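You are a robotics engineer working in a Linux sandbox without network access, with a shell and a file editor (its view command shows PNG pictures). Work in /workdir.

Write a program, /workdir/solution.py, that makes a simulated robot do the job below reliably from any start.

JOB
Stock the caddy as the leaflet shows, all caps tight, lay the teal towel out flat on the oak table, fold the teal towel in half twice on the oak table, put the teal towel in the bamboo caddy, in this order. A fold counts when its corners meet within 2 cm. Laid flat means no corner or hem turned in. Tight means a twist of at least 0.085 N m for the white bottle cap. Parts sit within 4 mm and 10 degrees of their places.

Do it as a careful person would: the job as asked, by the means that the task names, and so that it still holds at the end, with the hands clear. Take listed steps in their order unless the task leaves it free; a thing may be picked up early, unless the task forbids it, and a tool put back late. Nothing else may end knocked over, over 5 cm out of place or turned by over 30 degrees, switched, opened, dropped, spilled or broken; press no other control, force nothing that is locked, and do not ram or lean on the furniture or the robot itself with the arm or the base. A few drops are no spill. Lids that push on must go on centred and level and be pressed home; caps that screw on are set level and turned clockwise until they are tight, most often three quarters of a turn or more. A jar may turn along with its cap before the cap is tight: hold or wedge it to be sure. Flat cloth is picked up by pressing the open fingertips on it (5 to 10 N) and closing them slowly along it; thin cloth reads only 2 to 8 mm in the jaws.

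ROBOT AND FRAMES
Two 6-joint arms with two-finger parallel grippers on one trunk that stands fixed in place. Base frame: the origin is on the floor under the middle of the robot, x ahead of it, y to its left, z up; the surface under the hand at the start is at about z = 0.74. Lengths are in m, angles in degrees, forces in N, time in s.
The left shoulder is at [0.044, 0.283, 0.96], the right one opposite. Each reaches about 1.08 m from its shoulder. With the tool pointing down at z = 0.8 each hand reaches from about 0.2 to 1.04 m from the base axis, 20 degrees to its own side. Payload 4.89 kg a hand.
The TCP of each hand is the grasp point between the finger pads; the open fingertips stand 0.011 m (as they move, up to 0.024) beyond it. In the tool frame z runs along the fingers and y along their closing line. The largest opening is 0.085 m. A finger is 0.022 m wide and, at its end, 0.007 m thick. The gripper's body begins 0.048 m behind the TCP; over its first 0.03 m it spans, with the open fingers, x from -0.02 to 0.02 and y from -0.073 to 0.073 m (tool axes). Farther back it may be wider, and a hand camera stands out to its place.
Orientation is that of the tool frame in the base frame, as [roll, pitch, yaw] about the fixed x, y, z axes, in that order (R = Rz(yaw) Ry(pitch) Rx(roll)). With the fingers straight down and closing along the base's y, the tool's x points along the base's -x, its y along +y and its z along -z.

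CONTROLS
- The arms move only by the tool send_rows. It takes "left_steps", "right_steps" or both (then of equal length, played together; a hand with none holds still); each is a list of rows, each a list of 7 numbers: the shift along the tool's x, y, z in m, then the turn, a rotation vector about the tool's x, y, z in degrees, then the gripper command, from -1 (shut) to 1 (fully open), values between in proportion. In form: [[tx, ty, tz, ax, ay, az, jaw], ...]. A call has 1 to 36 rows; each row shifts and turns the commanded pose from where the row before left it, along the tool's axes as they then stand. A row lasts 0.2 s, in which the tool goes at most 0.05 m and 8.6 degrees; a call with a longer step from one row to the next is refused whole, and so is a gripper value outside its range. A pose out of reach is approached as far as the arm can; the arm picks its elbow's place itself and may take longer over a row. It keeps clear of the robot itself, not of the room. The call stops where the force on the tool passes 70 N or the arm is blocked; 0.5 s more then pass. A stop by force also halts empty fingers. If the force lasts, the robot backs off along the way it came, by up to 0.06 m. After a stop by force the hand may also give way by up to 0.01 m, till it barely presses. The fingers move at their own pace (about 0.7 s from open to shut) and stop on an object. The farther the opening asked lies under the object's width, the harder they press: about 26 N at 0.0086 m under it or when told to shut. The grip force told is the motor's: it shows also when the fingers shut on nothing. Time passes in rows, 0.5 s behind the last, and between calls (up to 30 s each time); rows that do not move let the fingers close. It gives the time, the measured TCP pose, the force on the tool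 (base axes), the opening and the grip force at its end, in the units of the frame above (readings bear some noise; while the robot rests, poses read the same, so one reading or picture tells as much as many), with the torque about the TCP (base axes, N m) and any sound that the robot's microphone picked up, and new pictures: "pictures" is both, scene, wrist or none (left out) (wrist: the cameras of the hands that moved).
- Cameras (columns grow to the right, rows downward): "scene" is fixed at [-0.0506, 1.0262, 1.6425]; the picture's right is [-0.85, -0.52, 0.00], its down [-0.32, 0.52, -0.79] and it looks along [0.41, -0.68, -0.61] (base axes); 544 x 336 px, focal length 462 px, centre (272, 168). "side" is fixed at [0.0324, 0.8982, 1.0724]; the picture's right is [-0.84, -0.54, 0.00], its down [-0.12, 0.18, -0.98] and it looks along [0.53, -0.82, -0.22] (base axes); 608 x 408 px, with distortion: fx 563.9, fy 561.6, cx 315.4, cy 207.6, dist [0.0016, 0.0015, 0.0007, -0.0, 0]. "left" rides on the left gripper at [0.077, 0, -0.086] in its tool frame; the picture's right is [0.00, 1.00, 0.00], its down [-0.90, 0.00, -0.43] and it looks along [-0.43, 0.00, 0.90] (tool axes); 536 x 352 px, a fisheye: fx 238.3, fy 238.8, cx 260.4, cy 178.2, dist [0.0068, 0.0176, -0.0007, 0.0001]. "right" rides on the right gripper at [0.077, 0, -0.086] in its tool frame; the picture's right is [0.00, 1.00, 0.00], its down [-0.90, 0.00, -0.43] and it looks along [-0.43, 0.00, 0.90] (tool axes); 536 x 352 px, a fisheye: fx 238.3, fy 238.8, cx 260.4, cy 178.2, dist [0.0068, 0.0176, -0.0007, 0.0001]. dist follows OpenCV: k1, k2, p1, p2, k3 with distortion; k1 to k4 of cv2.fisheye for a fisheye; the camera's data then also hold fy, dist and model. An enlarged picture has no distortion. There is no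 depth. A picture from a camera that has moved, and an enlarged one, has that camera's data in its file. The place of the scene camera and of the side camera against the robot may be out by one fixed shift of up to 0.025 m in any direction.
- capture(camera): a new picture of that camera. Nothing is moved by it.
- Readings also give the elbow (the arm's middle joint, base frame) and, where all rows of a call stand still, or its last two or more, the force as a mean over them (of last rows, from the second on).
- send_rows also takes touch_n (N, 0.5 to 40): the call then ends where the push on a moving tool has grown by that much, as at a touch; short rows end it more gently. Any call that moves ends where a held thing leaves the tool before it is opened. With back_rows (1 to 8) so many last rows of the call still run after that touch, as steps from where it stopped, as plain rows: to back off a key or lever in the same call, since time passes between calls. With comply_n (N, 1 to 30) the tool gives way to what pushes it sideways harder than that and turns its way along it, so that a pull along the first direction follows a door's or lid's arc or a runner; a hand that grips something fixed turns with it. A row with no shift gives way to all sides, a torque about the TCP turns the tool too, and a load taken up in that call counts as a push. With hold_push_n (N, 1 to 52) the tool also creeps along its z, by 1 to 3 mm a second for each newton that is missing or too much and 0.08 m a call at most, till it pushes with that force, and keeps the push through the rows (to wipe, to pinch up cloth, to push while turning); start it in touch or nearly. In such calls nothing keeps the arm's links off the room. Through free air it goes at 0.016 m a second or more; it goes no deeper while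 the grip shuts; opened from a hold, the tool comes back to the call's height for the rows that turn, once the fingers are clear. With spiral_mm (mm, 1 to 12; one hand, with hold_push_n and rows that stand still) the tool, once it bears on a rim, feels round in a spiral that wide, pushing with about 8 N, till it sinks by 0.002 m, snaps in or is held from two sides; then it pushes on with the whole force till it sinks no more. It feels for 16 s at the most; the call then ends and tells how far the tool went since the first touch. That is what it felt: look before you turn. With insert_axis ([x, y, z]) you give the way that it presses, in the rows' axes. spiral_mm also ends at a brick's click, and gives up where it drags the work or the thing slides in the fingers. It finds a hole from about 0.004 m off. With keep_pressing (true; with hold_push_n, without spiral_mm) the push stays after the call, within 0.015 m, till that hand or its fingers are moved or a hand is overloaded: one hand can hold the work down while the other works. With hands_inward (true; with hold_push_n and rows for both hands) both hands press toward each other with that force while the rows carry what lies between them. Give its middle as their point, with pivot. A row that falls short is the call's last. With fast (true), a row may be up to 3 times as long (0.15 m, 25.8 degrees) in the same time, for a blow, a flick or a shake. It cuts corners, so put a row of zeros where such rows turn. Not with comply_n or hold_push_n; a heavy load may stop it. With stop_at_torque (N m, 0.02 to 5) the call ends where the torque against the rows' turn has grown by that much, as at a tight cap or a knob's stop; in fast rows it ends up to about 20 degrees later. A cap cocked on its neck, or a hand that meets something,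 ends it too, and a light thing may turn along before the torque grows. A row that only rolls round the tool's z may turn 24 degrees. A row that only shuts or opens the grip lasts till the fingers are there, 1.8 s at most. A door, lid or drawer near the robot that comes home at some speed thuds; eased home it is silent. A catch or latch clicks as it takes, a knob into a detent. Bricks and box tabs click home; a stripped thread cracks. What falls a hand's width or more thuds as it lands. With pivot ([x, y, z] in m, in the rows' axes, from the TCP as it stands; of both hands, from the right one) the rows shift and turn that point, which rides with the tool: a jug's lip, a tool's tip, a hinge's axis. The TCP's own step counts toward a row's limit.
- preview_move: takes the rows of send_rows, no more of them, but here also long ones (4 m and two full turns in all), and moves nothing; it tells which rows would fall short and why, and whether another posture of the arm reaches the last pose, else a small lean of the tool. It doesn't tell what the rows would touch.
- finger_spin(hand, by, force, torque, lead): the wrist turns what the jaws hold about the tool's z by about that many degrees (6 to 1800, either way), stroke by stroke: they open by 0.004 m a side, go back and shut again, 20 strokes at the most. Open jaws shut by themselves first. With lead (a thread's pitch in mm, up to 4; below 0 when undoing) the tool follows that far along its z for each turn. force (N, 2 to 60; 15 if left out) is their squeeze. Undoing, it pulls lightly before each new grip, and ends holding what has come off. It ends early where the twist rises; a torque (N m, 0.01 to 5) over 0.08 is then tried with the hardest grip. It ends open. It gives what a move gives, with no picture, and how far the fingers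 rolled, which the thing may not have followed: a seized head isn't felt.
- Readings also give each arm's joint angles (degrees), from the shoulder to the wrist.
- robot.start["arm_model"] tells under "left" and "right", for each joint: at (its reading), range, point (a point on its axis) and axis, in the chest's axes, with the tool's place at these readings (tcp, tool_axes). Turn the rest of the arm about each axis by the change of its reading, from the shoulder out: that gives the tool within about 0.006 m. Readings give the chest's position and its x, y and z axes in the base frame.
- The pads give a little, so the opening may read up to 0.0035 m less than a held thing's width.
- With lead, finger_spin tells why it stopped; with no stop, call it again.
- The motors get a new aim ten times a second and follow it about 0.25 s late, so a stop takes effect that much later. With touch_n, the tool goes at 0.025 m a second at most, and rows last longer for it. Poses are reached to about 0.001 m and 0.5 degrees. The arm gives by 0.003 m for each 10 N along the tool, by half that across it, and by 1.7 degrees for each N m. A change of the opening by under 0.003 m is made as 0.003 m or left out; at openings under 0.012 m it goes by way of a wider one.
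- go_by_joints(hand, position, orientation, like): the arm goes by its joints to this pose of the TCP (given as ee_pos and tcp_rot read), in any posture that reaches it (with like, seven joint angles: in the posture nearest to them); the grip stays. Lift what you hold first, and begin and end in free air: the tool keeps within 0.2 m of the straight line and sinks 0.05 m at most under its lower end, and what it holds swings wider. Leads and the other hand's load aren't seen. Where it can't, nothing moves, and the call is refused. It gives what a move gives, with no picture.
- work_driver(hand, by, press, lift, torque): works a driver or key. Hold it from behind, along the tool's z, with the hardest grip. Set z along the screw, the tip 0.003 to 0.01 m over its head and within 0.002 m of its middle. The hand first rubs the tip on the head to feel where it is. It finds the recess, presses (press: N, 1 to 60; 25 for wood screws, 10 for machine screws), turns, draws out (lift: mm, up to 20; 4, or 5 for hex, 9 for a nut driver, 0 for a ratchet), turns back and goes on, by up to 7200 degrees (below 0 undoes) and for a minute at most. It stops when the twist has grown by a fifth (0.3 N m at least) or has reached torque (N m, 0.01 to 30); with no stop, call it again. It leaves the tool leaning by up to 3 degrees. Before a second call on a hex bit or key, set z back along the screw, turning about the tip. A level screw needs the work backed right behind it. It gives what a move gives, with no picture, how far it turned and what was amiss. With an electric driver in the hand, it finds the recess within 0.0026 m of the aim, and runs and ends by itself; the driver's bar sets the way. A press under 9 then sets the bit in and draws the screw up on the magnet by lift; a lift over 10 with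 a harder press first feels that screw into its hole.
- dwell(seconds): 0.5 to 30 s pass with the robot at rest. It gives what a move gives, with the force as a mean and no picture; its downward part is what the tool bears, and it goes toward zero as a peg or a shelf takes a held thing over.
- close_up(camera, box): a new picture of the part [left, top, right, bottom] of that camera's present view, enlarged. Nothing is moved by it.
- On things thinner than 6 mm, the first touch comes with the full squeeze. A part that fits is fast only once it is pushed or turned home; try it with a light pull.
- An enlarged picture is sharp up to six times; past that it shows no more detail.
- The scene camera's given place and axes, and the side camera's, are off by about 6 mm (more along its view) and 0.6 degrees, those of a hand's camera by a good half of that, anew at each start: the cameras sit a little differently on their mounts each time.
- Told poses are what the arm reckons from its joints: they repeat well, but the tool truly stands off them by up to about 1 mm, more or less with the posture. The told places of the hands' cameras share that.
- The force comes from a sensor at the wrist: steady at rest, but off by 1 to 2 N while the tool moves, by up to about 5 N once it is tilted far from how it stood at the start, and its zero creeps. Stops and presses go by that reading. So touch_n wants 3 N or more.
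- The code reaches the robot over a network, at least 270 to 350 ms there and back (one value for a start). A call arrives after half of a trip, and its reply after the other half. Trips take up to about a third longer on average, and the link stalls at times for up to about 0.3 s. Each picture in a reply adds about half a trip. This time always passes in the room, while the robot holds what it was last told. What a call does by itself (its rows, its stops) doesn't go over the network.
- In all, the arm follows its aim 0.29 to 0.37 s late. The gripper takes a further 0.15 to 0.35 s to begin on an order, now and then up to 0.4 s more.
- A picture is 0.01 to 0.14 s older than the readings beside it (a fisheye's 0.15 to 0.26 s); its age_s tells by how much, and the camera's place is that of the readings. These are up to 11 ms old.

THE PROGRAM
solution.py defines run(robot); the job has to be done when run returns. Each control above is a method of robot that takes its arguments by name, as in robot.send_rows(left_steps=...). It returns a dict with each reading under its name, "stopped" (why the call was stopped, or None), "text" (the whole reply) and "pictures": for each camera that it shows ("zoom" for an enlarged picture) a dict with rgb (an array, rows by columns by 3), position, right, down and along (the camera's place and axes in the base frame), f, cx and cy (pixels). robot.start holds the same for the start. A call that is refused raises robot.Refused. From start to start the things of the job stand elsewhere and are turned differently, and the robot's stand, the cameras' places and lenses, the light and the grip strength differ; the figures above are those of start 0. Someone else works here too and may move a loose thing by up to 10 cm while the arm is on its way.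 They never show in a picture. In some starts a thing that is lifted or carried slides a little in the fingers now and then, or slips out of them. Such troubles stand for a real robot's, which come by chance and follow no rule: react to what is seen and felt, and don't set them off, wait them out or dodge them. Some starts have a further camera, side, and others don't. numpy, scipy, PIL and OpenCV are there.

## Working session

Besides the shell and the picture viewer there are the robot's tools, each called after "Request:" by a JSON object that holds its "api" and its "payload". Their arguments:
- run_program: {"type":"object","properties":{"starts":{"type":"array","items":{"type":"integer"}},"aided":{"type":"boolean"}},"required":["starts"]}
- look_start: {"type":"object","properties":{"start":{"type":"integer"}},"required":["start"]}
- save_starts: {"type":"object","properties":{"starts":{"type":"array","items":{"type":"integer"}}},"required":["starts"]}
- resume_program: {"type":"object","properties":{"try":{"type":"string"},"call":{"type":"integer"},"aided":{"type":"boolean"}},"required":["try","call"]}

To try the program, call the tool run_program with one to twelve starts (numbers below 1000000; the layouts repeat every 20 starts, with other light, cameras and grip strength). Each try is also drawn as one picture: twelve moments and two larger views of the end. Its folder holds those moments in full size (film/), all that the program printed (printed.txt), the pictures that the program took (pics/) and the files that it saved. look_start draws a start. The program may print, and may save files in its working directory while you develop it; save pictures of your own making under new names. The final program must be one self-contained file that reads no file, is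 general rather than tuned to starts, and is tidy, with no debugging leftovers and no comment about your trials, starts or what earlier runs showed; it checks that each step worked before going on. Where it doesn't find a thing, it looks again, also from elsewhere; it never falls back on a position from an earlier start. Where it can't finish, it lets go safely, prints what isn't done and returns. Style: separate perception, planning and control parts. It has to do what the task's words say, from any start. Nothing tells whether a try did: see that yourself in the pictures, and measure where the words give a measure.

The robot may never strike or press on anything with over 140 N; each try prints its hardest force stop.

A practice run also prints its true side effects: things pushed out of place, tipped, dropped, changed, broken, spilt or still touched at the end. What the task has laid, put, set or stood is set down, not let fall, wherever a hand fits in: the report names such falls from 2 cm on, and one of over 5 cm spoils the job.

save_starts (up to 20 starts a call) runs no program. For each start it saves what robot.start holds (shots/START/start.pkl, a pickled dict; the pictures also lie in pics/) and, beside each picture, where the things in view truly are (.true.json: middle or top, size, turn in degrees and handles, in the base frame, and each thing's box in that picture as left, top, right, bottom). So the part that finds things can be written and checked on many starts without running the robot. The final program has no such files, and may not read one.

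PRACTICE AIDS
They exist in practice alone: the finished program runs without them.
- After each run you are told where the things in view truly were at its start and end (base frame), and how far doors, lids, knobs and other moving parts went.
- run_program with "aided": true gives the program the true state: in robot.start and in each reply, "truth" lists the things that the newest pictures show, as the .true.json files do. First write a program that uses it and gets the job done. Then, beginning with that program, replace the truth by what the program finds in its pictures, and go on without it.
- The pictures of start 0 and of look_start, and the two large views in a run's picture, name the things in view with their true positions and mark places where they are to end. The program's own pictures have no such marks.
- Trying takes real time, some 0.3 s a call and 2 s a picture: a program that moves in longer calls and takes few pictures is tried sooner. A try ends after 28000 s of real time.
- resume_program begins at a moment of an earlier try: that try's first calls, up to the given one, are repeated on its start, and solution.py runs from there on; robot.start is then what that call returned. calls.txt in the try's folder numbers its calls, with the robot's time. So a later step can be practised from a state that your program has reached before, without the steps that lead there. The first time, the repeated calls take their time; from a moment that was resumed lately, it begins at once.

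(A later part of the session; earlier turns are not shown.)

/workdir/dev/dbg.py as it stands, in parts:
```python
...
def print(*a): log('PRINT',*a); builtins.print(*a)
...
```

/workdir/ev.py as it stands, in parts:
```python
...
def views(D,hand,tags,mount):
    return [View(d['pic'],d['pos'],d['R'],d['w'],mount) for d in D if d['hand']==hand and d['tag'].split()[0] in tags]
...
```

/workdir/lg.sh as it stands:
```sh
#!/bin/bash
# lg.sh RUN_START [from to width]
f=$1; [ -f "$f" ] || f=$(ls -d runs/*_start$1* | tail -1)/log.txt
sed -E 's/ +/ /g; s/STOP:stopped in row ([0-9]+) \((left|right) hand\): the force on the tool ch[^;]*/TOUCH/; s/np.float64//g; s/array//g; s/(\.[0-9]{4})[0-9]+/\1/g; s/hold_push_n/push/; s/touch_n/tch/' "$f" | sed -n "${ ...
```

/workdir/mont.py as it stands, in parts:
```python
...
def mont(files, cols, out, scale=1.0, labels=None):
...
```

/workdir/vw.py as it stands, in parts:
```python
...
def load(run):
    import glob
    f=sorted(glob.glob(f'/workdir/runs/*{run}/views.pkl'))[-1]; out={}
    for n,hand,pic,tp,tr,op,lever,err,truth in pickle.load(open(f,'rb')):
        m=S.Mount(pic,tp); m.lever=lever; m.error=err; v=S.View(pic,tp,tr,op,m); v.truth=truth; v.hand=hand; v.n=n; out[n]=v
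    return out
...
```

```bash
cd /workdir && cat src/j_towel.py src/k_run.py dev/dbg.py
```

```text
# ======================================================================================
# The job: the towel
# ======================================================================================

class TowelHandler:

    def __init__(self, rig, scene):
        self.rig, self.scene = rig, scene
        self.spot = work_spot(scene)
        self.place = scene.towel
        self.tried = []
        self.folded = False

    # ---- looking, pinching and letting go

    def look(self, height=0.38, thickness=0.005):
        """The towel's whole outline, seen from right above by the nearer hand's camera."""
        rig = self.rig
        for attempt in range(4):
            hand, other = ("left", "right") if self.place[1] > 0.08 else ("right", "left")
            over = vec(np.clip(self.place + vec(0.08 - 0.27 * height, 0), (0.36, -0.6), (0.75, 0.6)), TABLE_Z + height)
            aside = vec(0.45, SIDES[other] * max(SIDES[other] * over[1] + 0.5, 0.15), 1.08)
            rig.travel({hand: (over, downward()), other: (aside, downward(45 * SIDES[hand]))}, opening=0.085, settle=1)
            try:
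                outline = Outline(rig.look(hand), over, 0.36, TABLE_Z + thickness)
            except Setback:
                self.place = find_towel(rig)
                continue
            self.place = outline.middle
            if outline.whole and dist(self.place, over[:2]) < 0.09 or attempt == 3:
                return outline
            height = 0.38
        raise Setback("the towel was not found")

    def inspect(self, fold, toward=vec(0, 1)):
        """The folded towel's corners, if its outline shows that the fold has come out right."""
        outline = self.look(0.27, fold.thickness)
        box = outline.box(toward)
        if not fold.fits(outline, box):
            raise Setback(f"the {fold.name} is not neat")
        return box

    def approach(self, pinches):
        """The hands' ways to just over their pinches."""
        rig = self.rig
        rig.aims.update({hand: pinch.opening for hand, pinch in pinches.items()})
        return {hand: [rig.raised(hand, TRAVEL_Z),
                       (vec(pinch.point, TRAVEL_Z + 0.02), pinch.axes),
                       fingertips_at(pinch.point, 0.046, pinch.axes)] for hand, pinch in pinches.items()}

    def pinch(self, pinches):
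        """Presses the open fingertips on the cloth and closes them along it."""
        rig = self.rig
        rig.move(self.approach(pinches))
        for hand, pinch in pinches.items():
            rig.try_move({hand: [fingertips_at(pinch.point, -0.012, pinch.axes)]}, touch_n=4)
        push = max(pinch.push for pinch in pinches.values())
        rig.press(pinches, push)
        rig.grip(pinches, 0.0, hold_push_n=push)
        for hand in pinches:
            if self.holds(hand) and rig.squeeze(hand) < 15:
                rig.grip([hand], 0.02)
                rig.grip([hand], 0.0)
        self.check_grip(pinches)

    def pinch_layers(self, hand, pinch, layers):
        """Pinches the folded towel; unless all its layers came along, smooths it out again and says no."""
        self.pinch({hand: pinch})
        if self.rig.width(hand) > 0.0035 * layers:
            return True
        self.smooth_out(hand, pinch.opening)
        return False

    def smooth_out(self, hand, opening):
        """Lets go by drawing the fingertips apart on the cloth, which takes the pinched ridge out."""
        self.rig.grip([hand], opening, stages=8, hold_push_n=7)
        self.rig.move({hand: [self.rig.raised(hand, TRAVEL_Z + 0.03)]}, step=0.025)

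    def holds(self, hand):
        return self.rig.width(hand) > 0.0015

    def check_grip(self, hands):
        if not all(map(self.holds, hands)):
            raise Setback("the towel is not in the fingers")

    def let_go(self, hands, opening=0.03, back=0.07):
        """Opens the fingers, draws them back out of the cloth, and raises the hands upright."""
        rig = self.rig
        rig.grip(hands, opening)
        clear = {hand: rig.position(hand) - back * rig.axes(hand)[:, 2] for hand in hands}
        rig.move({hand: [(position, None), (position + vec(0, 0, 0.06), downward(yaw_of(rig.axes(hand))))]
                  for hand, position in clear.items()})

    def trail_down(self, hands):
        """Lays what hangs from the hands over the work spot, and lets go."""
        rig = self.rig
        now = np.mean([rig.position(hand) for hand in hands], axis=0)
        middle = self.spot + vec(0, 0.1 * (hands == ["left"]))
        goals = (vec(middle + vec(0.07, 0), min(now[2], TABLE_Z + 0.33)), vec(middle - vec(0.12, 0), TABLE_Z + 0.045))
        rig.try_move({hand: [(rig.position(hand) + goal - now, None) for goal in goals] for hand in hands}, step=0.025)
        self.place = middle
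        self.let_go(hands)

    def recover(self):
        """Frees the hands; what they still hold aloft is laid down first."""
        rig = self.rig
        holding = [hand for hand in SIDES if rig.aims[hand] == 0 and self.holds(hand)]
        empty = [hand for hand in SIDES if hand not in holding]
        if empty:
            rig.grip(empty, 0.04)
            rig.move({hand: [rig.raised(hand, TRAVEL_Z)] for hand in empty})
        if holding and min(rig.position(hand)[2] for hand in holding) > TABLE_Z + 0.08:
            if empty:
                rig.travel({hand: PARKED[hand] for hand in empty})
            self.trail_down(holding)
        elif holding:
            self.let_go(holding)

    # ---- laying it out flat

    def take_corner(self, outline, direction):
        """Pinches the corner that lies foremost this way with the right hand."""
        self.rig.travel({"left": PARKED["left"]})
        for pinch in pulling_options(self.scene, outline, direction, self.tried):
            if self.rig.reaches(self.approach({"right": pinch})):
                self.tried.append(pinch.point)
                self.pinch({"right": pinch})
                return pinch
        raise Setback("no corner of the towel can be pinched")

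    def pull(self, outline, direction):
        """Pulls the towel over the work spot by its foremost corner."""
        pinch = self.take_corner(outline, direction)
        goal = self.spot + 0.13 * direction
        self.rig.move({"right": [fingertips_at(pinch.point, 0.03, pinch.axes), fingertips_at(goal, 0.03, pinch.axes),
                                 fingertips_at(goal + 0.01 * direction, 0.012, pinch.axes)]}, step=0.025)
        self.let_go(["right"])
        self.place, self.tried = self.spot, []

    def shake_out(self, outline):
        """Opens up a folded towel: lifts it by a loose corner till it hangs free, and trails it down."""
        pinch = self.take_corner(outline, heading(135))
        self.rig.move({"right": [fingertips_at(pinch.point, 0.06, pinch.axes),
                                 fingertips_at(self.spot + vec(0.07, 0), 0.40, pinch.axes)]}, step=0.03, settle=3)
        self.check_grip(["right"])
        self.trail_down(["right"])
        self.tried = []

    def hang(self, pinches):
        """Lifts the towel by two corners and draws the hem between them straight; gives the hands' span."""
        rig = self.rig
        self.pinch(pinches)
        left, right = (pinches[hand].point for hand in SIDES)
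        span = min(dist(left, right), HEM_SPAN)
        high = hem_poses(self.spot, 0.33, span)
        turned = hem_poses((left + right + 2 * self.spot) / 4, 0.2, span, yaw=wrap(bearing(left - right) - 90) / 2)
        rig.move({hand: [(rig.position(hand) + vec(0, 0, 0.05), None), turned[hand], high[hand]] for hand in SIDES},
                 step=0.03)
        self.check_grip(SIDES)
        if span < HEM_SPAN - 0.005:
            wide = hem_poses(self.spot, 0.33, HEM_SPAN)
            taut = not rig.try_move({hand: [wide[hand]] for hand in SIDES}, touch_n=3)
            span = dist(rig.position("left"), rig.position("right")) - 0.01 * taut
        return span

    def spread(self, pinches, way):
        """Lifts the towel by a hem and lays it down, with that hem leading."""
        self.tried += [pinch.point for pinch in pinches.values()]
        span = self.hang(pinches)
        free_hem = self.spot - vec(way * (TOWEL_SIDE / 2 + 0.008), 0)
        self.rig.move(hem_path(free_hem, way, [(TRAIL[0][0], 0.31)] + LAY_OUT, span), step=0.022)
        self.check_grip(SIDES)
        self.let_go(SIDES)
        self.place, self.tried = self.spot, [self.rig.position(hand)[:2] for hand in SIDES]

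    def flattening_step(self, outline):
        shift = self.spot - outline.middle
        options = (option for option in spreading_options(self.scene, outline, self.tried)
                   if self.rig.reaches(self.approach(option[1])))
        cost, pinches, way = next(options, (np.inf, None, None))
        if cost < (1.0 if np.linalg.norm(shift) > 0.08 else 2.5):
            self.spread(pinches, way)
        else:
            self.pull(outline, unit(shift))

    def fetch(self, outline):
        """Brings the towel from the caddy back onto the work spot."""
        rig = self.rig
        rig.travel({"right": PARKED["right"]})
        self.pinch({"left": rescue_pinch(self.scene, outline)})
        rig.move({"left": [rig.raised("left", TABLE_Z + 0.32)]}, step=0.025)
        self.trail_down(["left"])

    def flatten(self):
        """Lays the towel out flat; gives its corners."""
        stuck = 4 * self.folded   # steps since it last lay more than half open
        for _ in range(24):
            outline = self.look()
            corners = outline.flat_corners()
            if corners is not None:
                return corners
            stuck = stuck + 1 if outline.area < 0.58 * TOWEL_SIDE ** 2 else 0
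            try:
                if np.mean(self.scene.caddy.gap(outline.points) == 0) > 0.1:
                    self.fetch(outline)
                elif stuck > 4:
                    self.shake_out(outline)
                    stuck = 0
                else:
                    self.flattening_step(outline)
            except Setback as setback:
                print("setback:", setback)
                self.recover()
        raise Setback("the towel did not come to lie flat")

    # ---- folding

    def fold_first(self, corners):
        """Lifts the towel by its middle line, so that the halves fall together, and lays it down doubled."""
        rig = self.rig
        pinches = crease_pinches(corners)
        self.pinch(pinches)
        span = dist(*(pinch.point for pinch in pinches.values()))
        laying = doubling_path(self.scene, self.spot, span)
        rig.move({hand: [rig.raised(hand, TABLE_Z + 0.13), laying[hand][0]] for hand in SIDES}, step=0.02, settle=2)
        self.check_grip(SIDES)
        rig.move(laying, step=0.015)
        self.check_grip(SIDES)
        self.let_go(SIDES, back=0.03)
        self.place = self.spot

    def fold_second(self):
        """Takes both layers at the strip's right end and turns that half over onto the other."""
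        rig = self.rig
        for push in (8, 10, 12):
            box = self.inspect(STRIP)
            pinch = end_pinch(box, push)
            if self.pinch_layers("right", pinch, 2):
                break
        else:
            raise Setback("the fingers did not take both layers")
        # The pinch drags the strip along a little, so its other end is measured again from the top of the arc.
        way = fold_way(box)
        corners = box[:2] - 0.016 * way
        rig.move({"right": arc_path(pinch.point, landing(corners.mean(0), way), ARC_UP)}, step=0.02, settle=1)
        view = rig.look("right")
        end = np.mean([corner_near(view, corner, unit(corner - corners.mean(0)) + way, TABLE_Z + 0.01)
                       for corner in corners], axis=0)
        rig.move({"right": arc_path(pinch.point, landing(end, way), ARC_DOWN)}, step=0.015)
        self.check_grip(["right"])
        self.let_go(["right"], opening=0.025)
        self.place = end - TOWEL_SIDE / 4 * way

    # ---- putting it in the caddy

    def take_bundle(self):
        for push in (16, 19, 22):
            pinch = bundle_pinch(self.inspect(SQUARE), push)
            self.rig.travel({"right": (vec(0.45, min(pinch.point[1] - 0.35, -0.45), 1.08), downward())})
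            if self.pinch_layers("left", pinch, 4):
                return
        raise Setback("the fingers did not take all four layers")

    def stow(self):
        """Carries the folded towel over, looking for the caddy on the way, and lays it in the tray."""
        rig, scene = self.rig, self.scene
        self.take_bundle()
        high, start = TABLE_Z + 0.27, rig.position("left")[:2]
        beside = scene.caddy.middle + 0.22 * unit(start - scene.caddy.middle)
        rig.move({"left": [rig.raised("left", high), (vec(beside, high), None)]}, step=0.025, settle=1)
        refit_caddy(scene, rig.look("left"))
        path = tray_path(scene.caddy)
        rig.move({"left": [(at_height(path[0][0], high), path[0][1])]}, step=0.025)
        self.check_grip(["left"])
        rig.move({"left": path}, step=0.015)
        rig.try_move({"left": [(rig.position("left") - vec(0, 0, 0.04), None)]}, touch_n=6)
        self.smooth_out("left", 0.08)
        self.place = scene.caddy.place(TRAY[0])
        box = self.inspect(STOWED, scene.caddy.axes[1])
        if np.abs((box - scene.caddy.place(TRAY[0])) @ scene.caddy.axes.T).max() > TRAY[1][0] + 0.008:
            raise Setback("the towel is not wholly in the tray")

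    def fold_and_stow(self):
        corners = self.flatten()
        self.folded = True
        self.fold_first(corners)
        self.fold_second()
        self.stow()
# ======================================================================================
# The job
# ======================================================================================

def withdraw(rig, worker):
    """Sets down whatever is still held, opens the hands and takes them clear."""
    try:
        if worker:
            worker.recover()
    except (Setback, rig.robot.Refused) as problem:
        print("setback:", problem)
    rig.grip(SIDES, 0.085)
    rig.try_move({hand: [rig.raised(hand, TRAVEL_Z + 0.05), PARKED[hand]] for hand in SIDES})


def run(robot):
    rig, worker = Rig(robot), None
    to_do = ["stock the caddy", "lay the towel flat, fold it twice and put it in the caddy"]
    try:
        scene = persist(lambda: survey(rig), 2, lambda: None)
        worker = Stocker(rig, scene)
        worker.stock()
        del to_do[0]
        worker = TowelHandler(rig, scene)
        persist(worker.fold_and_stow, 4, worker.recover)
        worker = None
        print("done")
    except (Setback, robot.Refused) as problem:
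        print(f"not done: {'; '.join(to_do)} ({problem})")
    withdraw(rig, worker)
import builtins, time as _time, pickle as _pickle
np.set_printoptions(precision=4, suppress=True, linewidth=200)
_LOG=[None]; _TRUTH={}; _VIEWS=[]; _T0=_time.time()
_N={'brush':'face brush','jar':'cotton pad jar','bottle':'micellar water bottle','cover':'brush cover','lid':'bamboo jar lid','cap':'white bottle cap'}
def log(*a):
    if _LOG[0] is None: _LOG[0]=open('log.txt','a')
    builtins.print(*a,file=_LOG[0],flush=True)
def print(*a): log('PRINT',*a); builtins.print(*a)
class _Robot:
    def __init__(s,r): s.r=r; s.start=r.start; s.Refused=r.Refused; s.n=0; s._truth(r.start)
    def _truth(s,rep):
        for t in rep.get('truth',[]) or []: _TRUTH[t['name']+('_top' if 'top' in t else '')]=t
    def __getattr__(s,name):
        def call(**k):
            rep=getattr(s.r,name)(**k); s.n+=1; s._truth(rep)
            if name=='preview_move':
                if 'fall short' in rep['text']: log(s.n,'preview',rep['text'][:160].replace('\n',' '))
            elif name=='capture': log(s.n,'look',k['camera'])
            elif name!='close_up':
                hs=[h for h in('left','right') if h+'_steps' in k or k.get('hand')==h]
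                o=' '.join(f'{a}={v}' for a,v in k.items() if 'steps' not in a and a!='pictures')
                log(s.n,'t%.0f'%rep['t'],*[f"{h[0]} {np.array(rep[h+'_ee_pos'])} y{wrap(rep[h+'_tcp_rot'][2]-180):.0f} F{rep[h+'_ft_force']} T{rep[h+'_wrist_torque'][2]} w{rep[h+'_grip_width']} g{rep[h+'_gripper_force']}" for h in hs],o,'STOP:'+rep['stopped'][:110] if rep['stopped'] else '',
                    *[l[:150] for l in rep['text'].split('\n') if l and not l.startswith(('left','right','t:','chest','stopped'))])
            return rep
        return call
def _wrap(owner,name,after=None,before=None):
    f=getattr(owner,name) if isinstance(owner,type) else globals()[name]
    def g(*a,**k):
        if before: before(*a,**k)
        r=f(*a,**k)
        if after: after(r,*a,**k)
        return r
    setattr(owner,name,g) if isinstance(owner,type) else globals().__setitem__(name,g)
def _tp(part):
    t=_TRUTH.get(_N[part.name]); return (np.array(t['centre']),t['tilt']) if t else (np.zeros(3),0)
def _keep(r,rig,hand): _VIEWS.append((rig.robot.n,hand,r.picture,r.tool_pos,r.tool_rot,r.opening,r.mount.lever,r.mount.error.copy(),list(rig.state.get('truth',[]) or [])))
_wrap(Rig,'look',_keep)
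def _hold(r,view,part,foot):
    c,tilt=_tp(part); log('   SLIDE',part.name,'%.1f'%(1000*r),'true off',((foot+vec(0,0,part.height/2)-c)*1000).round(1),tilt)
_wrap(None,'slide_in_jaws',_hold)
_wrap(Stocker,'twist_cap',lambda r,s,z,lean:(log('   TWIST',lean,r),_rel(r,s)),before=lambda s,*a:_rel(0,s))
def _refit(r,s,view,part,*a):
    f=s.scene.feet[part]; log('   PART',part.name,f,'moved %.4f'%r,'err',((f-_tp(part)[0])[:2]*1000).round(1),'like',likeness(view,part,f,s.scene.others(part)))
_wrap(Stocker,'refit_part',_refit)
def _cad(r,views,*a,**k):
    t=_TRUTH.get('bamboo caddy',dict(centre=[0,0,0],yaw=0)); log('   CADDY err',((r[0].middle-t['centre'][:2])*1000).round(1),'%.1f'%wrap(r[0].yaw-90-t['yaw']),'share %.2f'%r[1],(views[0].mount.error*1000).round(1) if k.get('calibrate') else '')
_wrap(None,'fit_caddy',_cad)
def _sp(r,views,part,*a,**k): log('   SEARCH',part.name,len(views),[('%.2f'%m,f[:2].round(3).tolist()) for m,f in r[:2]])
_wrap(None,'search_part',_sp)
def _fp(r,views,part,foot,window,standing=()):
    if foot[2]>TABLE_Z+0.005: log('   INCADDY',part.name,r,'err',((r-_tp(part)[0])[:2]*1000).round(1),'like',likeness(views[0],part,r,standing))
_wrap(None,'fit_part',_fp)
def _rel(r,s):
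    s.rig.look('left'); b,c=[_TRUTH.get(_N[k],dict(yaw=0,foot_top_z=0)) for k in('bottle','cap')]; log('   CAPREL',b['yaw'],wrap(c['yaw']-b['yaw']),c['foot_top_z'])
for _n in('stand','push_on','screw_on','recover','set_aside'): _wrap(Stocker,_n,before=lambda s,*a,_n=_n:log('==',_n,*[p.name for p in a]))
_wrap(Stocker,'press_top',lambda r,*a:log('   PROUD %.4f'%r))
_wrap(Stocker,'choose_grasp',lambda r,*a:log('   GRASP',r))
_wrap(None,'carrying_height',lambda r,*a:log('   CARRY %.3f'%r))
def _tc():
    t=_TRUTH.get('teal towel'); return (np.array(t['own_corners']),t['lies_open']) if t else (np.zeros((4,3)),0)
_PIC=[]
def _outl(r,o,view,middle,half,z):
    c,lo=_tc(); g=Grid.around(middle,min(half,0.27),0.0015); im=np.ascontiguousarray(view.sample(at_height(g.xy,z))[::-1,::-1].clip(0,255).astype(np.uint8))
    h=min(half,0.27); px=lambda p:(int(round((middle[1]+h-p[1])/0.0015)),int(round((middle[0]+h-p[0])/0.0015)))
    for p in c: cv2.circle(im,px(p),2,(255,255,0),-1)
    for k in o.corners: cv2.putText(im,'%.1f'%k.doubt,px(k.point),0,0.4,(0,0,0),1)
    cv2.putText(im,'%.2f/%.2f'%(o.area/0.09,lo),(4,14),0,0.5,(255,255,255),1)
    _PIC.append((im,px)); cv2.imwrite('o%02d.png'%len(_PIC),im[...,::-1])
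    log('   OUTLINE',len(_PIC),'area %.3f'%(o.area/0.09),'open',lo,'whole',o.whole,'flat',o.flat_corners() is not None,c.tolist())
_wrap(Outline,'__init__',_outl)
def _pin(s,pinches,*a,**k):
    if not _PIC: return
    im,px=_PIC[-1]
    for h,p in pinches.items():
        d=p.opening/2*heading(p.yaw+90); cv2.line(im,px(p.point-d),px(p.point+d),(255,0,0) if h=='right' else (0,0,255),2)
    cv2.imwrite('o%02d.png'%len(_PIC),im[...,::-1])
_wrap(TowelHandler,'pinch',before=_pin)
for _n in('pull','spread','recover','fold_first','fold_second','stow','fetch','shake_out'):
    if hasattr(TowelHandler,_n): _wrap(TowelHandler,_n,before=lambda s,*a,_n=_n:log('==',_n,a[-1] if _n in('pull','spread') else ''))
def _spread(c): return max(dist(a[:2],b[:2]) for a in c for b in c)
_mm=lambda x:str((np.array(x)*1000).round().astype(int).tolist()).replace(' ','')
_H=[None]
_wrap(TowelHandler,'__init__',lambda r,s,*a:_H.__setitem__(0,s))
def _fits(r,f,o,b):
    s=_H[0]; c,_=_tc(); sides=dist(b,np.roll(b,-1,0)); tail=['box',_mm(sides),'f%.2f r%.3f'%(o.area/sides[::2].mean()/sides[1::2].mean(),o.roughness),'ok' if r else 'NO']
    if f is STRIP:
        L,R=c[_ID[:2]],c[_ID[2:]]; tag='FOLD1'; log('  ',tag,'L',_mm(L[1]-L[0]),'R',_mm(R[1]-R[0]),*tail)
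    else:
        tag='FOLD2' if f is SQUARE else 'STOW'; c=c[np.array(_ID)[[0,1,3,2]]]; way=unit(b[0]+b[1]-b[2]-b[3])
        log('  ',tag,'spread %.0f/%.0f'%(1000*_spread(c),1000*max(dist(a,b) for a in c for b in c)),_mm(np.c_[(c[1:,:2]-c[0,:2])@np.array([-left_of(way),way]).T,c[1:,2]-c[0,2]]),*tail,
            *(['mid',_mm((b.mean(0)-s.scene.caddy.place(TRAY[0]))@s.scene.caddy.axes.T)] if tag!='FOLD2' else []))
    _zoom(s,b,tag)
_wrap(Fold,'fits',_fits)
def _pl(r,s,hand,pinch,layers,*a): log('   LAYERS',layers,r,_W[0],a)
_W=[0]; _wrap(TowelHandler,'pinch',lambda r,s,p,*a,**k:_W.__setitem__(0,[(s.rig.width(h),s.rig.squeeze(h)) for h in p])); _wrap(TowelHandler,'pinch_layers',_pl)
def _hang(r,s,hands):
    if _HANG[0] and s.rig.position('left')[2]>TABLE_Z+0.15:
        _HANG[0]=0; s.rig.look('right'); c,_=_tc(); L,R=c[_ID[:2]],c[_ID[2:]]; log('   HANG',_mm(c[_ID,2]-TABLE_Z))
def _pinched(r,s,p,*a,**k):
    if _HANG[0] and len(p)==2:
        o=[]
        for h,ids in(('left',_ID[:2]),('right',_ID[2:])):
            v=s.rig.look(h); c,_=_tc(); o.append(_mm(c[ids,0]-s.rig.position(h)[0]))
        log('   PINCHED',*o,_W[0],'regrip',_RG[0]); _RG[0]=0
_RG=[0]; _wrap(Rig,'grip',lambda r,s,h,o,**k:_RG.__setitem__(0,_RG[0]+(o==0.02)*(_HANG[0])))
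_HANG=[0];  _wrap(TowelHandler,'fold_first',before=lambda *a:_HANG.__setitem__(0,1))
def _zoom(s,b,tag):
    v=_LAST[0]; p=v.project(at_height(b,TABLE_Z+0.015)); lo=np.maximum(p.min(0)-15,0); hi=np.minimum(p.max(0)+15,(535,351))
    try: z=s.rig.robot.close_up(camera=_CAM[0],box=[int(x) for x in(*lo,*hi)])['pictures']['zoom']
    except Exception as e: log('zoom',e); return
    cv2.imwrite('z%s_%d.png'%(tag,len(_PIC)),z['rgb'][...,::-1]); _VIEWS.append((s.rig.robot.n,'zoom'+tag,z,v.tool_pos,v.tool_rot,v.opening,v.mount.lever,v.mount.error.copy(),list(_TRUTH.values())))
_LAST=[None]; _ID=[0,1,2,3]
def _ids(s,seen):
    c,_=_tc(); log('   FLAT err',_mm([p-c[dist(c[:,:2],p).argmin(),:2] for p in seen]),'sides',_mm(dist(seen,np.roll(seen,-1,0)))); o=np.argsort(-c[:,1]).reshape(2,2); _ID[:]=[int(k) for h in o for k in h[np.argsort(-c[h,0])]]
_wrap(TowelHandler,'fold_first',before=_ids)
_CAM=['right']; _wrap(Rig,'look',lambda r,rig,h:(_LAST.__setitem__(0,r),_CAM.__setitem__(0,h)))
_wrap(None,'corner_near',lambda r,v,e,*a:log('   CORNER',r,'vs expected',((r-e)*1000).round(),'vs true',min((((r-c[:2])*1000).round().tolist() for c in _tc()[0]),key=np.linalg.norm)))
_wrap(None,'doubling_path',lambda r,*a:log('   FOLDLEAN %.0f'%np.degrees(np.arccos(-r['left'][-1][1][2,2]))))
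_wrap(None,'work_spot',lambda r,*a:log('   SPOT',r))
_wrap(None,'spreading_options',lambda r,*a:log('   OPTS',[('%.2f'%c,w) for c,p,w in r[:4]]))
_CL=[1,None]
def _clear(rig,paths,*a,**k):
    if _H[0] is None: return
    sc=_H[0].scene
    for h,ps in paths.items():
        p0,ax=rig.position(h),rig.axes(h)
        for p,a_ in ps:
            p=p0 if p is None else p; ax=ax if a_ is None else a_
            for t in(0.5,1):
                pts=p0+t*(p-p0)+hand_points(rig.aims[h])@ax.T
                c=min(np.hypot(np.maximum(dist(pts[:,:2],f[:2])-q.radius,0),np.maximum(pts[:,2]-f[2]-q.height,0)).min() for q,f in sc.others())
                if c<_CL[0]: _CL[:]=[c,(rig.robot.n,h,p.round(3))]
            p0=p
_wrap(Rig,'try_move',before=_clear)
_run=run
def run(robot):
    try: _run(_Robot(robot))
    except Exception:
        import traceback; log(traceback.format_exc()); builtins.print(traceback.format_exc()[-300:])
    finally:
        _pickle.dump(_VIEWS,open('views.pkl','wb')); log('   CLEAR %.3f'%_CL[0],_CL[1]); log('real %.0f s'%(_time.time()-_T0))
        for k,t in _TRUTH.items():
            if k in _N.values(): log('END',k,t['centre'],t['tilt'],t['foot_top_z'])
```

```bash
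cd /workdir && ls runs/055_start28 runs/055_start28/film | head -60; ./lg.sh runs/055_start28/log.txt 20 110 200
```

```text
runs/055_start28:
calls.txt
film
film.png
log.txt
pics
printed.txt
solution.py
views.pkl

runs/055_start28/film:
00_0s.png
01_13s.png
02_22s.png
03_40s.png
04_59s.png
05_72s.png
06_77s.png
07_92s.png
08_106s.png
09_119s.png
10_128s.png
11_142s.png
18 t32 r [ 0.4485 -0.4498 1.0819] y-0 F[0.1, 0.7, 0.5] T0.0 w0.0851 g0.0 
19 t36 l [0.5723 0.1291 0.9194] y-90 F[-0.2, 0.1, -0.3] T0.0 w0.0851 g0.0 
20 look left
21 t40 l [0.5721 0.129 0.9195] y-0 F[-0.2, 0.3, -0.6] T0.0 w0.0851 g0.2 
22 look left
23 t44 l [0.572 0.129 0.9194] y90 F[-0.1, 0.4, -0.7] T0.0 w0.0851 g0.1 
24 look left
 CADDY err [0.1 0.2] 0.1 share 0.83 [-3.8 -3.1 5.9 4.9 -5. 4.7]
 SEARCH bottle 4 [('0.85', [0.635, 0.338]), ('0.49', [0.627, 0.341])]
 SEARCH jar 4 [('0.81', [0.716, 0.218]), ('0.40', [0.929, 0.08])]
 SEARCH brush 4 [('0.85', [0.566, 0.355]), ('0.41', [0.737, 0.617])]
 SEARCH cover 4 [('0.81', [0.41, 0.281]), ('0.55', [0.519, 0.565])]
 SEARCH lid 4 [('0.81', [0.49, 0.371]), ('0.40', [0.521, 0.631])]
 SEARCH cap 4 [('0.84', [0.673, 0.088]), ('0.43', [0.691, 0.642])]
== stand brush
 GRASP ((0.0), 0)
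26 t57 l [0.5661 0.3548 0.9201] y0 F[0.1, -0.8, -0.5] T0.01 w0.0492 g0.1 
27 look left
 PART brush [0.5665 0.3546 0.74 ] moved 0.0000 err [0.5 0.6] like 0.7892
28 t59 l [0.5665 0.3547 0.8703] y0 F[-0.3, 0.6, -0.1] T0.01 w0.0492 g0.1 
29 look left
 PART brush [0.5664 0.3547 0.74 ] moved 0.0001 err [0.4 0.7] like 0.6132
30 t64 l [0.5666 0.3541 0.7998] y0 F[0.3, 0.1, 0.0] T0.0 w0.0492 g0.1 tch=5 
31 t66 l [0.5666 0.3542 0.7996] y0 F[0.0, 0.5, -0.2] T0.01 w0.0248 g20.1 
32 look left
 CARRY 0.790
33 t68 l [0.5658 0.3547 0.8502] y0 F[0.3, 0.1, -1.2] T-0.02 w0.0248 g20.2 
34 t70 l [0.575 0.1887 0.8496] y0 F[-0.1, 0.2, -0.4] T0.0 w0.0 g17.4 STOP:stopped in row 6 (left hand): the held thing left the tool; the commanded pose is now the measured one
PRINT setback: stopped in row 6 (left hand): the held thing left the tool; the commanded pose is now the measured one
== recover
35 t72 l [0.5751 0.1888 0.8496] y0 F[0.0, 0.2, -0.5] T0.0 w0.02 g0.1 
36 t73 l [0.5744 0.189 0.9298] y0 F[-0.1, 0.4, -0.9] T-0.02 w0.02 g0.2 
37 t77 l [0.6207 0.099 1.0801] y0 F[0.0, 0.2, -0.8] T-0.01 w0.0851 g0.0 r [ 0.6205 -0.4501 1.08 ] y-0 F[0.1, 0.0, 0.1] T0.01 w0.0851 g0.0 
38 look left
39 t80 l [0.6204 0.42 1.0787] y0 F[0.6, -0.3, -0.8] T0.0 w0.0851 g0.2 r [ 0.6196 -0.22 1.0805] y-0 F[0.3, 0.0, 0.1] T0.01 w0.0851 g0.0 
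40 look left
41 t83 l [0.3803 0.4205 1.0792] y0 F[0.6, 0.5, -0.4] T0.0 w0.0851 g0.0 r [ 0.3992 -0.2203 1.0792] y-0 F[0.4, 0.0, 0.0] T0.01 w0.0851 g0.0 
42 look left
43 t87 l [0.379 0.0997 1.0791] y0 F[-0.3, 0.4, -0.6] T0.0 w0.0851 g0.2 r [ 0.4009 -0.45 1.0797] y0 F[-0.3, 0.5, 0.1] T0.02 w0.0851 g0.1 
44 look left
 SEARCH brush 4 [('0.51', [0.865, 0.041]), ('0.44', [0.881, -0.009])]
45 t92 l [0.5014 0.5794 1.0787] y0 F[0.0, -1.1, -0.4] T0.01 w0.0851 g0.1 r [ 0.5004 -0.3 1.0799] y-0 F[-0.1, -0.6, 0.4] T0.0 w0.0851 g0.0 
46 look left
47 t96 l [0.7196 0.2787 1.0788] y0 F[-0.2, 0.4, -0.2] T0.0 w0.0851 g0.1 r [ 0.4501 -0.4507 1.0797] y-0 F[0.2, 0.6, -0.1] T0.01 w0.0851 g0.1 
48 look left
49 t99 l [0.5001 0.2514 1.0797] y0 F[0.6, 0.0, -0.5] T0.0 w0.0851 g0.1 r [ 0.5001 -0.5496 1.0802] y-0 F[0.1, 0.9, 0.1] T0.0 w0.0851 g0.1 
50 look left
51 t102 l [ 0.4989 -0.1001 1.0794] y0 F[0.3, 0.1, -0.4] T0.0 w0.0851 g0.1 r [ 0.5 -0.5507 1.08 ] y-0 F[-0.4, 0.6, 0.3] T0.0 w0.0851 g0.1 
52 look left
 SEARCH brush 8 [('0.39', [0.737, 0.716]), ('0.39', [0.737, 0.617])]
PRINT not done: stock the caddy; lay the towel flat, fold it twice and put it in the caddy (the brush was not found)
== recover
53 t106 l [ 0.4992 -0.0998 1.0794] y0 F[0.5, 0.3, -0.4] T0.01 w0.0851 g0.0 
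54 t109 l [0.6203 0.0999 1.0809] y0 F[-0.3, -0.2, -0.4] T0.0 w0.0851 g0.0 r [ 0.6194 -0.4494 1.0801] y0 F[-0.4, 0.1, 0.3] T0.01 w0.0851 g0.0 
55 look left
56 t112 l [0.6205 0.4198 1.0802] y0 F[0.1, -0.3, -0.3] T0.0 w0.0851 g0.1 r [ 0.62 -0.22 1.0794] y0 F[0.0, 0.0, 0.2] T0.01 w0.0851 g0.1 
57 look left
58 t115 l [0.3809 0.4198 1.079 ] y-0 F[0.7, 0.4, -0.3] T0.0 w0.0851 g0.0 r [ 0.3999 -0.2195 1.0804] y0 F[0.5, 0.2, 0.0] T0.0 w0.0851 g0.2 
59 look left
60 t119 l [0.3792 0.1001 1.0795] y-0 F[0.2, 0.2, -0.3] T0.01 w0.0851 g0.1 r [ 0.3995 -0.45 1.0797] y0 F[0.0, 0.4, 0.4] T0.0 w0.0851 g0.0 
61 look left
 SEARCH brush 4 [('0.42', [0.737, 0.617]), ('0.37', [0.882, -0.015])]
62 t124 l [0.4988 0.58 1.0799] y-0 F[0.3, -0.5, -0.1] T0.01 w0.0851 g0.1 r [ 0.5004 -0.3006 1.0802] y0 F[0.0, -0.2, 0.5] T0.01 w0.0851 g0.1 
63 look left
64 t128 l [0.7215 0.2798 1.0809] y0 F[0.3, 0.1, -0.7] T0.0 w0.0851 g0.0 r [ 0.4492 -0.45 1.0797] y-0 F[0.1, 0.0, 0.3] T0.01 w0.0851 g0.1 
65 look left
66 t131 l [0.4993 0.2507 1.0793] y0 F[0.5, 0.2, -0.3] T0.0 w0.0851 g0.1 r [ 0.5003 -0.55 1.08 ] y0 F[-0.3, 0.6, 0.1] T0.01 w0.0851 g0.0 
67 look left
68 t134 l [ 0.5013 -0.1008 1.0799] y0 F[0.2, 0.3, -0.7] T0.01 w0.0851 g0.0 r [ 0.5001 -0.55 1.0801] y0 F[-0.1, 0.5, 0.1] T0.0 w0.0851 g0.1 
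69 look left
 SEARCH brush 8 [('0.39', [0.737, 0.716]), ('0.39', [0.737, 0.617])]
PRINT setback: the brush was not found
70 t138 l [ 0.5017 -0.1005 1.0795] y0 F[0.2, 0.4, -1.0] T0.0 w0.0851 g0.1 r [ 0.5002 -0.5498 1.0801] y0 F[-0.1, 0.5, 0.2] T0.0 w0.0851 g0.1 
71 t142 l [0.4481 0.4196 1.079 ] y-0 F[-0.1, -0.1, -0.3] T0.01 w0.0851 g0.0 r [ 0.45 -0.4506 1.0798] y0 F[0.4, -0.2, 0.4] T0.0 w0.0851 g0.0 
 CLEAR 1.000 None
real 231 s
END micellar water bottle [0.634, 0.338, 0.791] 0 [0.74, 0.842]
END cotton pad jar [0.716, 0.218, 0.773] 0 [0.74, 0.806]
END face brush [0.57, 0.256, 0.772] 62 [0.734, 0.809]
END white bottle cap [0.673, 0.088, 0.749] 0 [0.74, 0.758]
END bamboo jar lid [0.491, 0.371, 0.747] 0 [0.74, 0.754]
END brush cover [0.411, 0.281, 0.753] 0 [0.74, 0.767]
```

```bash
cd /workdir && grep -n "stand jar" runs/055_start38/log.txt; ./lg.sh runs/055_start38/log.txt 70 110 200; cat mont.py
```

```text
57:== stand jar
50 t97 l [0.561 0.3731 0.8454] y36 F[-0.1, 0.3, 0.8] T-0.02 w0.0 g0.0 STOP:stopped in row 7 (left hand): the held thing left the tool; the commanded pose is now the measured one
PRINT setback: stopped in row 7 (left hand): the held thing left the tool; the commanded pose is now the measured one
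== recover
51 t99 l [0.561 0.3731 0.8455] y36 F[0.0, 0.4, 0.7] T-0.01 w0.0201 g0.0 
52 t100 l [0.5606 0.3734 0.9298] y36 F[0.0, 0.3, -0.4] T0.0 w0.0201 g0.0 
53 t104 l [0.62 0.0994 1.0799] y0 F[0.0, 0.4, 0.2] T-0.01 w0.0853 g0.0 r [ 0.6198 -0.4503 1.0799] y-0 F[-0.1, 0.5, 0.3] T0.01 w0.0853 g0.1 
54 look left
55 t108 l [0.6206 0.4206 1.079 ] y0 F[0.2, -0.3, 0.3] T-0.01 w0.0853 g0.1 r [ 0.6192 -0.2197 1.0802] y-0 F[0.0, -0.3, -0.3] T0.0 w0.0853 g0.1 
56 look left
57 t111 l [0.3799 0.4198 1.0795] y0 F[0.0, -0.1, 0.1] T0.0 w0.0853 g0.0 r [ 0.4009 -0.221 1.0797] y0 F[0.2, -0.2, 0.3] T0.0 w0.0853 g0.0 
58 look left
59 t114 l [0.3789 0.0998 1.0802] y0 F[-0.3, 0.4, 0.0] T-0.01 w0.0853 g0.1 r [ 0.3992 -0.4497 1.0814] y-0 F[-0.2, 0.3, 0.8] T0.0 w0.0853 g0.0 
60 look left
 SEARCH jar 4 [('0.43', [0.547, 0.467]), ('0.32', [0.909, 0.653])]
61 t120 l [0.5015 0.5797 1.0792] y0 F[-0.1, -0.2, -0.2] T0.0 w0.0853 g0.1 r [ 0.4999 -0.299 1.0795] y-0 F[0.0, -0.1, 0.3] T0.0 w0.0853 g0.1 
62 look left
63 t124 l [0.7197 0.2795 1.0795] y0 F[-0.2, 0.4, 0.1] T0.0 w0.0853 g0.1 r [ 0.451 -0.4514 1.0795] y-0 F[0.4, 0.4, 0.1] T0.01 w0.0853 g0.1 
64 look left
65 t127 l [0.5 0.251 1.0794] y0 F[0.5, -0.1, 0.0] T-0.01 w0.0853 g0.1 r [ 0.5004 -0.55 1.0795] y0 F[-0.3, 0.1, 0.4] T-0.01 w0.0853 g0.0 
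66 look left
67 t130 l [ 0.4995 -0.1009 1.0794] y0 F[-0.1, 0.2, -0.1] T-0.01 w0.0853 g0.0 r [ 0.4999 -0.5497 1.0812] y-0 F[-0.2, 0.4, 0.2] T-0.01 w0.0853 g0.0 
68 look left
 SEARCH jar 8 [('0.43', [0.547, 0.467]), ('0.24', [0.208, -0.219])]
PRINT not done: stock the caddy; lay the towel flat, fold it twice and put it in the caddy (the jar was not found)
== recover
69 t134 l [ 0.4997 -0.1006 1.0795] y0 F[0.3, 0.2, -0.2] T-0.02 w0.0853 g0.0 
70 t137 l [0.6205 0.0999 1.08 ] y0 F[0.0, 0.1, 0.2] T-0.03 w0.0853 g0.0 r [ 0.6206 -0.4499 1.0801] y-0 F[-0.1, -0.2, 0.2] T-0.01 w0.0853 g0.0 
71 look left
72 t140 l [0.62 0.4198 1.0796] y0 F[0.1, -0.2, 0.1] T0.01 w0.0853 g0.1 r [ 0.6196 -0.2202 1.0802] y-0 F[-0.3, -0.2, -0.1] T-0.01 w0.0853 g0.1 
73 look left
74 t143 l [0.3805 0.4197 1.0798] y0 F[0.1, -0.2, 0.1] T0.02 w0.0853 g0.1 r [ 0.4001 -0.2211 1.0804] y-0 F[0.2, -0.2, 0.4] T0.0 w0.0853 g0.1 
75 look left
76 t147 l [0.3783 0.0998 1.0826] y0 F[0.1, 0.5, 0.3] T-0.01 w0.0853 g0.0 r [ 0.4001 -0.4498 1.0804] y0 F[0.4, 0.6, 0.1] T-0.02 w0.0853 g0.1 
77 look left
 SEARCH jar 4 [('0.44', [0.546, 0.468]), ('0.30', [0.881, 0.265])]
78 t152 l [0.5006 0.5807 1.0791] y0 F[-0.2, -0.4, 0.0] T0.0 w0.0853 g0.0 r [ 0.5009 -0.2997 1.0801] y-0 F[-0.2, -0.1, 0.1] T0.0 w0.0853 g0.0 
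79 look left
80 t156 l [0.7195 0.2787 1.0787] y0 F[-0.2, -0.1, 0.0] T-0.01 w0.0853 g0.1 r [ 0.4502 -0.4502 1.0806] y-0 F[0.5, 0.4, 0.2] T-0.02 w0.0853 g0.2 
81 look left
82 t159 l [0.5005 0.2512 1.0816] y0 F[0.1, 0.0, -0.3] T-0.01 w0.0853 g0.1 r [ 0.5001 -0.5504 1.0802] y-0 F[0.2, 0.8, 0.5] T0.0 w0.0853 g0.1 
83 look left
import cv2, numpy as np, sys
def mont(files, cols, out, scale=1.0, labels=None):
    ims=[cv2.imread(f) if isinstance(f,str) else f for f in files]
    ims=[cv2.resize(i,None,fx=scale,fy=scale,interpolation=cv2.INTER_AREA if scale<1 else cv2.INTER_CUBIC) if i is not None else np.zeros((10,10,3),np.uint8) for i in ims]
    h=max(i.shape[0] for i in ims); w=max(i.shape[1] for i in ims)
    rows=(len(ims)+cols-1)//cols
    M=np.zeros((rows*h,cols*w,3),np.uint8)
    for k,i in enumerate(ims):
        r,c=divmod(k,cols); M[r*h:r*h+i.shape[0],c*w:c*w+i.shape[1]]=i
        if labels: cv2.putText(M,str(labels[k]),(c*w+4,r*h+16),0,0.5,(0,255,255),1)
    cv2.imwrite(out,M)
if __name__=='__main__':
    out=sys.argv[1]; cols=int(sys.argv[2]); sc=float(sys.argv[3]); f=sys.argv[4:]
    mont(f,cols,out,sc,[x.split('/')[-1][:-4] for x in f])
```

```bash
cd /workdir && ./lg.sh runs/055_start38/log.txt 57 72 200; ls runs/055_start28/pics | head -40 | tr '\n' ' '; ls runs/055_start38/pics | tr '\n' ' '; grep -l "held thing left" runs/*/log.txt | tr '\n' ' '; grep -h -c "" /dev/null
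```

```text
== stand jar
 GRASP ((-15.0), 0)
42 t85 l [0.5411 0.5132 0.9199] y-15 F[0.5, -0.4, 0.1] T-0.01 w0.0799 g0.1 
43 look left
 PART jar [0.5405 0.5122 0.74 ] moved 0.0007 err [0.5 0.2] like 0.7927
44 t87 l [0.5405 0.5119 0.8424] y-15 F[0.0, -0.3, 0.4] T0.01 w0.0799 g0.0 
45 look left
 PART jar [0.5405 0.5118 0.74 ] moved 0.0005 err [ 0.5 -0.2] like 0.8277
46 t91 l [0.541 0.5122 0.7949] y-15 F[-0.1, -0.1, 0.5] T0.02 w0.0799 g0.0 tch=5 
47 t93 l [0.5409 0.5121 0.7952] y-15 F[-0.1, -0.3, 0.5] T0.02 w0.0558 g39.7 
48 look left
 CARRY 0.790
49 t95 l [0.5399 0.5127 0.8445] y-15 F[-0.2, -0.1, -1.5] T0.0 w0.0551 g37.5 
50 t97 l [0.561 0.3731 0.8454] y36 F[-0.1, 0.3, 0.8] T-0.02 w0.0 g0.0 STOP:stopped in row 7 (left hand): the held thing left the tool; the commanded pose is now the measured one
PRINT setback: stopped in row 7 (left hand): the held thing left the tool; the commanded pose is now the measured one
== recover
000_left.json 000_left.png 000_right.json 000_right.png 000_scene.json 000_scene.png 000_side.json 000_side.png 002_left.json 002_left.png 003_right.json 003_right.png 006_left.json 006_left.png 007_right.json 007_right.png 009_left.json 009_left.png 010_right.json 010_right.png 013_left.json 013_left.png 014_right.json 014_right.png 018_right.json 018_right.png 020_right.json 020_right.png 024_left.json 024_left.png 027_left.json 027_left.png 029_left.json 029_left.png 033_left.json 033_left.png 036_left.json 036_left.png 040_left.json 040_left.png 000_left.json 000_left.png 000_right.json 000_right.png 000_scene.json 000_scene.png 000_side.json 000_side.png 002_left.json 002_left.png 003_right.json 003_right.png 006_left.json 006_left.png 007_right.json 007_right.png 009_left.json 009_left.png 010_right.json 010_right.png 013_left.json 013_left.png 014_right.json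 014_right.png 018_right.json 018_right.png 021_right.json 021_right.png 025_left.json 025_left.png 028_left.json 028_left.png 030_left.json 030_left.png 034_left.json 034_left.png 037_left.json 037_left.png 041_left.json 041_left.png 044_left.json 044_left.png 051_left.json 051_left.png 054_left.json 054_left.png 057_left.json 057_left.png 061_left.json 061_left.png 069_left.json 069_left.png 071_left.json 071_left.png 074_left.json 074_left.png 076_left.json 076_left.png 079_left.json 079_left.png 081_left.json 081_left.png 084_left.json 084_left.png 086_left.json 086_left.png 090_left.json 090_left.png 092_left.json 092_left.png 095_left.json 095_left.png 097_left.json 097_left.png 100_left.json 100_left.png 102_left.json 102_left.png 104_left.json 104_left.png 107_left.json 107_left.png runs/006_start1/log.txt runs/025_start32/log.txt runs/026_start32/log.txt runs/035_start20/log.txt runs/035_start22/log.txt runs/035_start26/log.txt runs/035_start28/log.txt runs/035_start32/log.txt runs/035_start34/log.txt runs/035_start36/log.txt runs/035_start37/log.txt runs/036_start28/log.txt runs/055_start28/log.txt runs/055_start30/log.txt runs/055_start38/log.txt 0
```

```bash
cd /workdir && for f in $(grep -l "STOP.*held thing left" runs/*/log.txt); do echo $f; awk '/^==/{s=$0} /STOP.*held thing left/{print "   ", s, "|", substr($0,1,110)}' $f; done 2>/dev/null | sed -E 's/ +/ /g' | cut -c1-170
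```

```text
runs/025_start32/log.txt
 == stand bottle | 78 t136 l [0.4498 0.4504 0.8586] y-34 F[0.3, 0.6, 0.2] T0.0 w0.0191 g41.6 STOP:stopped in row 5 (left hand): 
 == stand bottle | 97 t173 l [0.4467 0.4845 0.8584] y0 F[0.0, -0.2, 0.5] T-0.02 w0.0302 g0.0 STOP:stopped in row 3 (left hand): 
runs/026_start32/log.txt
 == push_on cover | 107 t195 l [0.5473 0.4082 0.8984] y0 F[0.2, -0.1, 0.4] T0.03 w0.0 g33.6 STOP:stopped in row 4 (left hand): th
runs/035_start20/log.txt
 == stow | 198 t530 l [ 0.4782 -0.0703 0.8384] y2 F[0.0, 0.0, -0.6] T0.0 w0.0692 g0.1 STOP:stopped in row 4 (left hand)
runs/035_start22/log.txt
 == recover | 151 t419 r [ 0.5362 -0.2966 0.8551] y101 F[0.3, 0.4, -0.2] T-0.01 w0.0 g21.4 STOP:stopped in row 3 (right ha
runs/035_start26/log.txt
 == recover | 254 t666 l [0.4794 0.0036 0.8546] y-82 F[0.0, -0.4, 0.3] T-0.01 w0.0 g19.1 STOP:stopped in row 3 (left hand):
runs/035_start28/log.txt
 == fold_first | 60 t154 l [ 0.5109 -0.0964 0.8127] y-80 F[0.4, -0.7, -0.9] T0.0 w0.0037 g5.4 r [ 0.5102 -0.3457 0.8122] y100
runs/035_start32/log.txt
 == fold_first | 196 t517 l [ 0.5553 -0.0655 0.7841] y-90 F[0.5, -0.5, 1.2] T0.02 w0.0004 g0.1 r [ 0.5551 -0.3149 0.7844] y90
runs/035_start34/log.txt
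 == recover | 44 t119 r [ 0.4855 -0.4748 0.8563] y103 F[-0.4, 0.1, 0.1] T-0.02 w0.0007 g0.0 STOP:stopped in row 3 (right h
runs/035_start36/log.txt
 == recover | 99 t244 r [ 0.3995 -0.2674 0.8735] y92 F[-0.3, 0.6, -0.4] T0.0 w0.0 g0.0 STOP:stopped in row 4 (right hand):
runs/035_start37/log.txt
 == recover | 154 t402 r [ 0.5125 -0.4765 0.9074] y101 F[-0.3, 0.0, -0.5] T0.0 w0.0 g27.0 STOP:stopped in row 4 (right han
runs/036_start28/log.txt
 == spread -1 | 266 t674 l [ 0.5259 -0.1403 1.0274] y-104 F[0.4, -0.2, 0.1] T0.0 w0.0 g14.3 r [ 0.4873 -0.2962 1.0264] y76 F
runs/055_start28/log.txt
 == stand brush | 34 t70 l [0.575 0.1887 0.8496] y0 F[-0.1, 0.2, -0.4] T0.0 w0.0 g17.4 STOP:stopped in row 6 (left hand): the 
runs/055_start30/log.txt
 == spread 1 | 212 t466 l [ 0.6062 -0.0751 0.9532] y-70 F[-0.8, 0.5, -0.3] T-0.03 w0.0 g15.3 r [ 0.6697 -0.2802 0.9514] y10
runs/055_start38/log.txt
 == stand jar | 50 t97 l [0.561 0.3731 0.8454] y36 F[-0.1, 0.3, 0.8] T-0.02 w0.0 g0.0 STOP:stopped in row 7 (left hand): the
```

```bash
cd /workdir && cat > pv.py <<'E'
import pickle,sys,cv2,numpy as np
from mont import mont
# pv.py run_dir n1,n2 -> montage of the views taken at these calls
ims=[];lab=[]
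for a in sys.argv[1:]:
    d,ns=a.split(':'); V=pickle.load(open(f'runs/{d}/views.pkl','rb'))
    for n in map(int,ns.split(',')):
        v=[v for v in V if v[0]==n][0]; ims.append(v[2]['rgb'][...,::-1].copy()); lab.append(f'{d} {n}')
mont(ims,2,'v/m.png',1.3,lab)
E
python3 pv.py 055_start28:38,40 055_start38:56,58; python3 - <<'E'
import pickle
for d,n in(('055_start28',40),('055_start38',56)):
    V=pickle.load(open(f'/workdir/runs/{d}/views.pkl','rb'))
    v=[v for v in V if v[0]==n][0]
    for t in v[-1]:
        if any(k in t['name'] for k in('brush','jar','bottle')): print(t)
E
```

```text
{'name': 'micellar water bottle', 'centre': [0.634, 0.338, 0.791], 'size': [0.042, 0.042, 0.102], 'yaw': 43.0, 'tilt': 0, 'foot_top_z': [0.74, 0.842]}
{'name': 'cotton pad jar', 'centre': [0.716, 0.218, 0.773], 'size': [0.056, 0.056, 0.066], 'yaw': -112.0, 'tilt': 0, 'foot_top_z': [0.74, 0.806]}
{'name': 'face brush', 'centre': [0.57, 0.256, 0.772], 'size': [0.026, 0.026, 0.094], 'yaw': 43.0, 'tilt': 62, 'foot_top_z': [0.734, 0.809]}
{'name': 'white bottle cap', 'centre': [0.673, 0.088, 0.749], 'size': [0.025, 0.025, 0.018], 'yaw': 155.0, 'tilt': 0, 'foot_top_z': [0.74, 0.758]}
{'name': 'bamboo jar lid', 'centre': [0.491, 0.371, 0.747], 'size': [0.058, 0.058, 0.014], 'yaw': -48.0, 'tilt': 0, 'foot_top_z': [0.74, 0.754]}
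{'name': 'brush cover', 'centre': [0.411, 0.281, 0.753], 'size': [0.028, 0.027, 0.027], 'yaw': 94.0, 'tilt': 0, 'foot_top_z': [0.74, 0.767]}
{'name': 'micellar water bottle', 'centre': [0.407, 0.377, 0.791], 'size': [0.042, 0.042, 0.102], 'yaw': -91.0, 'tilt': 0, 'foot_top_z': [0.74, 0.842]}
{'name': 'cotton pad jar', 'centre': [0.545, 0.458, 0.78], 'size': [0.056, 0.056, 0.066], 'yaw': -160.0, 'tilt': 18, 'foot_top_z': [0.736, 0.823]}
{'name': 'face brush', 'centre': [0.583, 0.156, 0.797], 'size': [0.026, 0.026, 0.094], 'yaw': 75.0, 'tilt': 0, 'foot_top_z': [0.75, 0.844]}
{'name': 'white bottle cap', 'centre': [0.328, 0.431, 0.749], 'size': [0.025, 0.025, 0.018], 'yaw': 76.0, 'tilt': 0, 'foot_top_z': [0.74, 0.758]}
{'name': 'bamboo jar lid', 'centre': [0.533, 0.402, 0.747], 'size': [0.058, 0.058, 0.014], 'yaw': -108.0, 'tilt': 0, 'foot_top_z': [0.74, 0.754]}
{'name': 'brush cover', 'centre': [0.661, 0.369, 0.753], 'size': [0.028, 0.027, 0.027], 'yaw': -18.0, 'tilt': 0, 'foot_top_z': [0.74, 0.767]}
```

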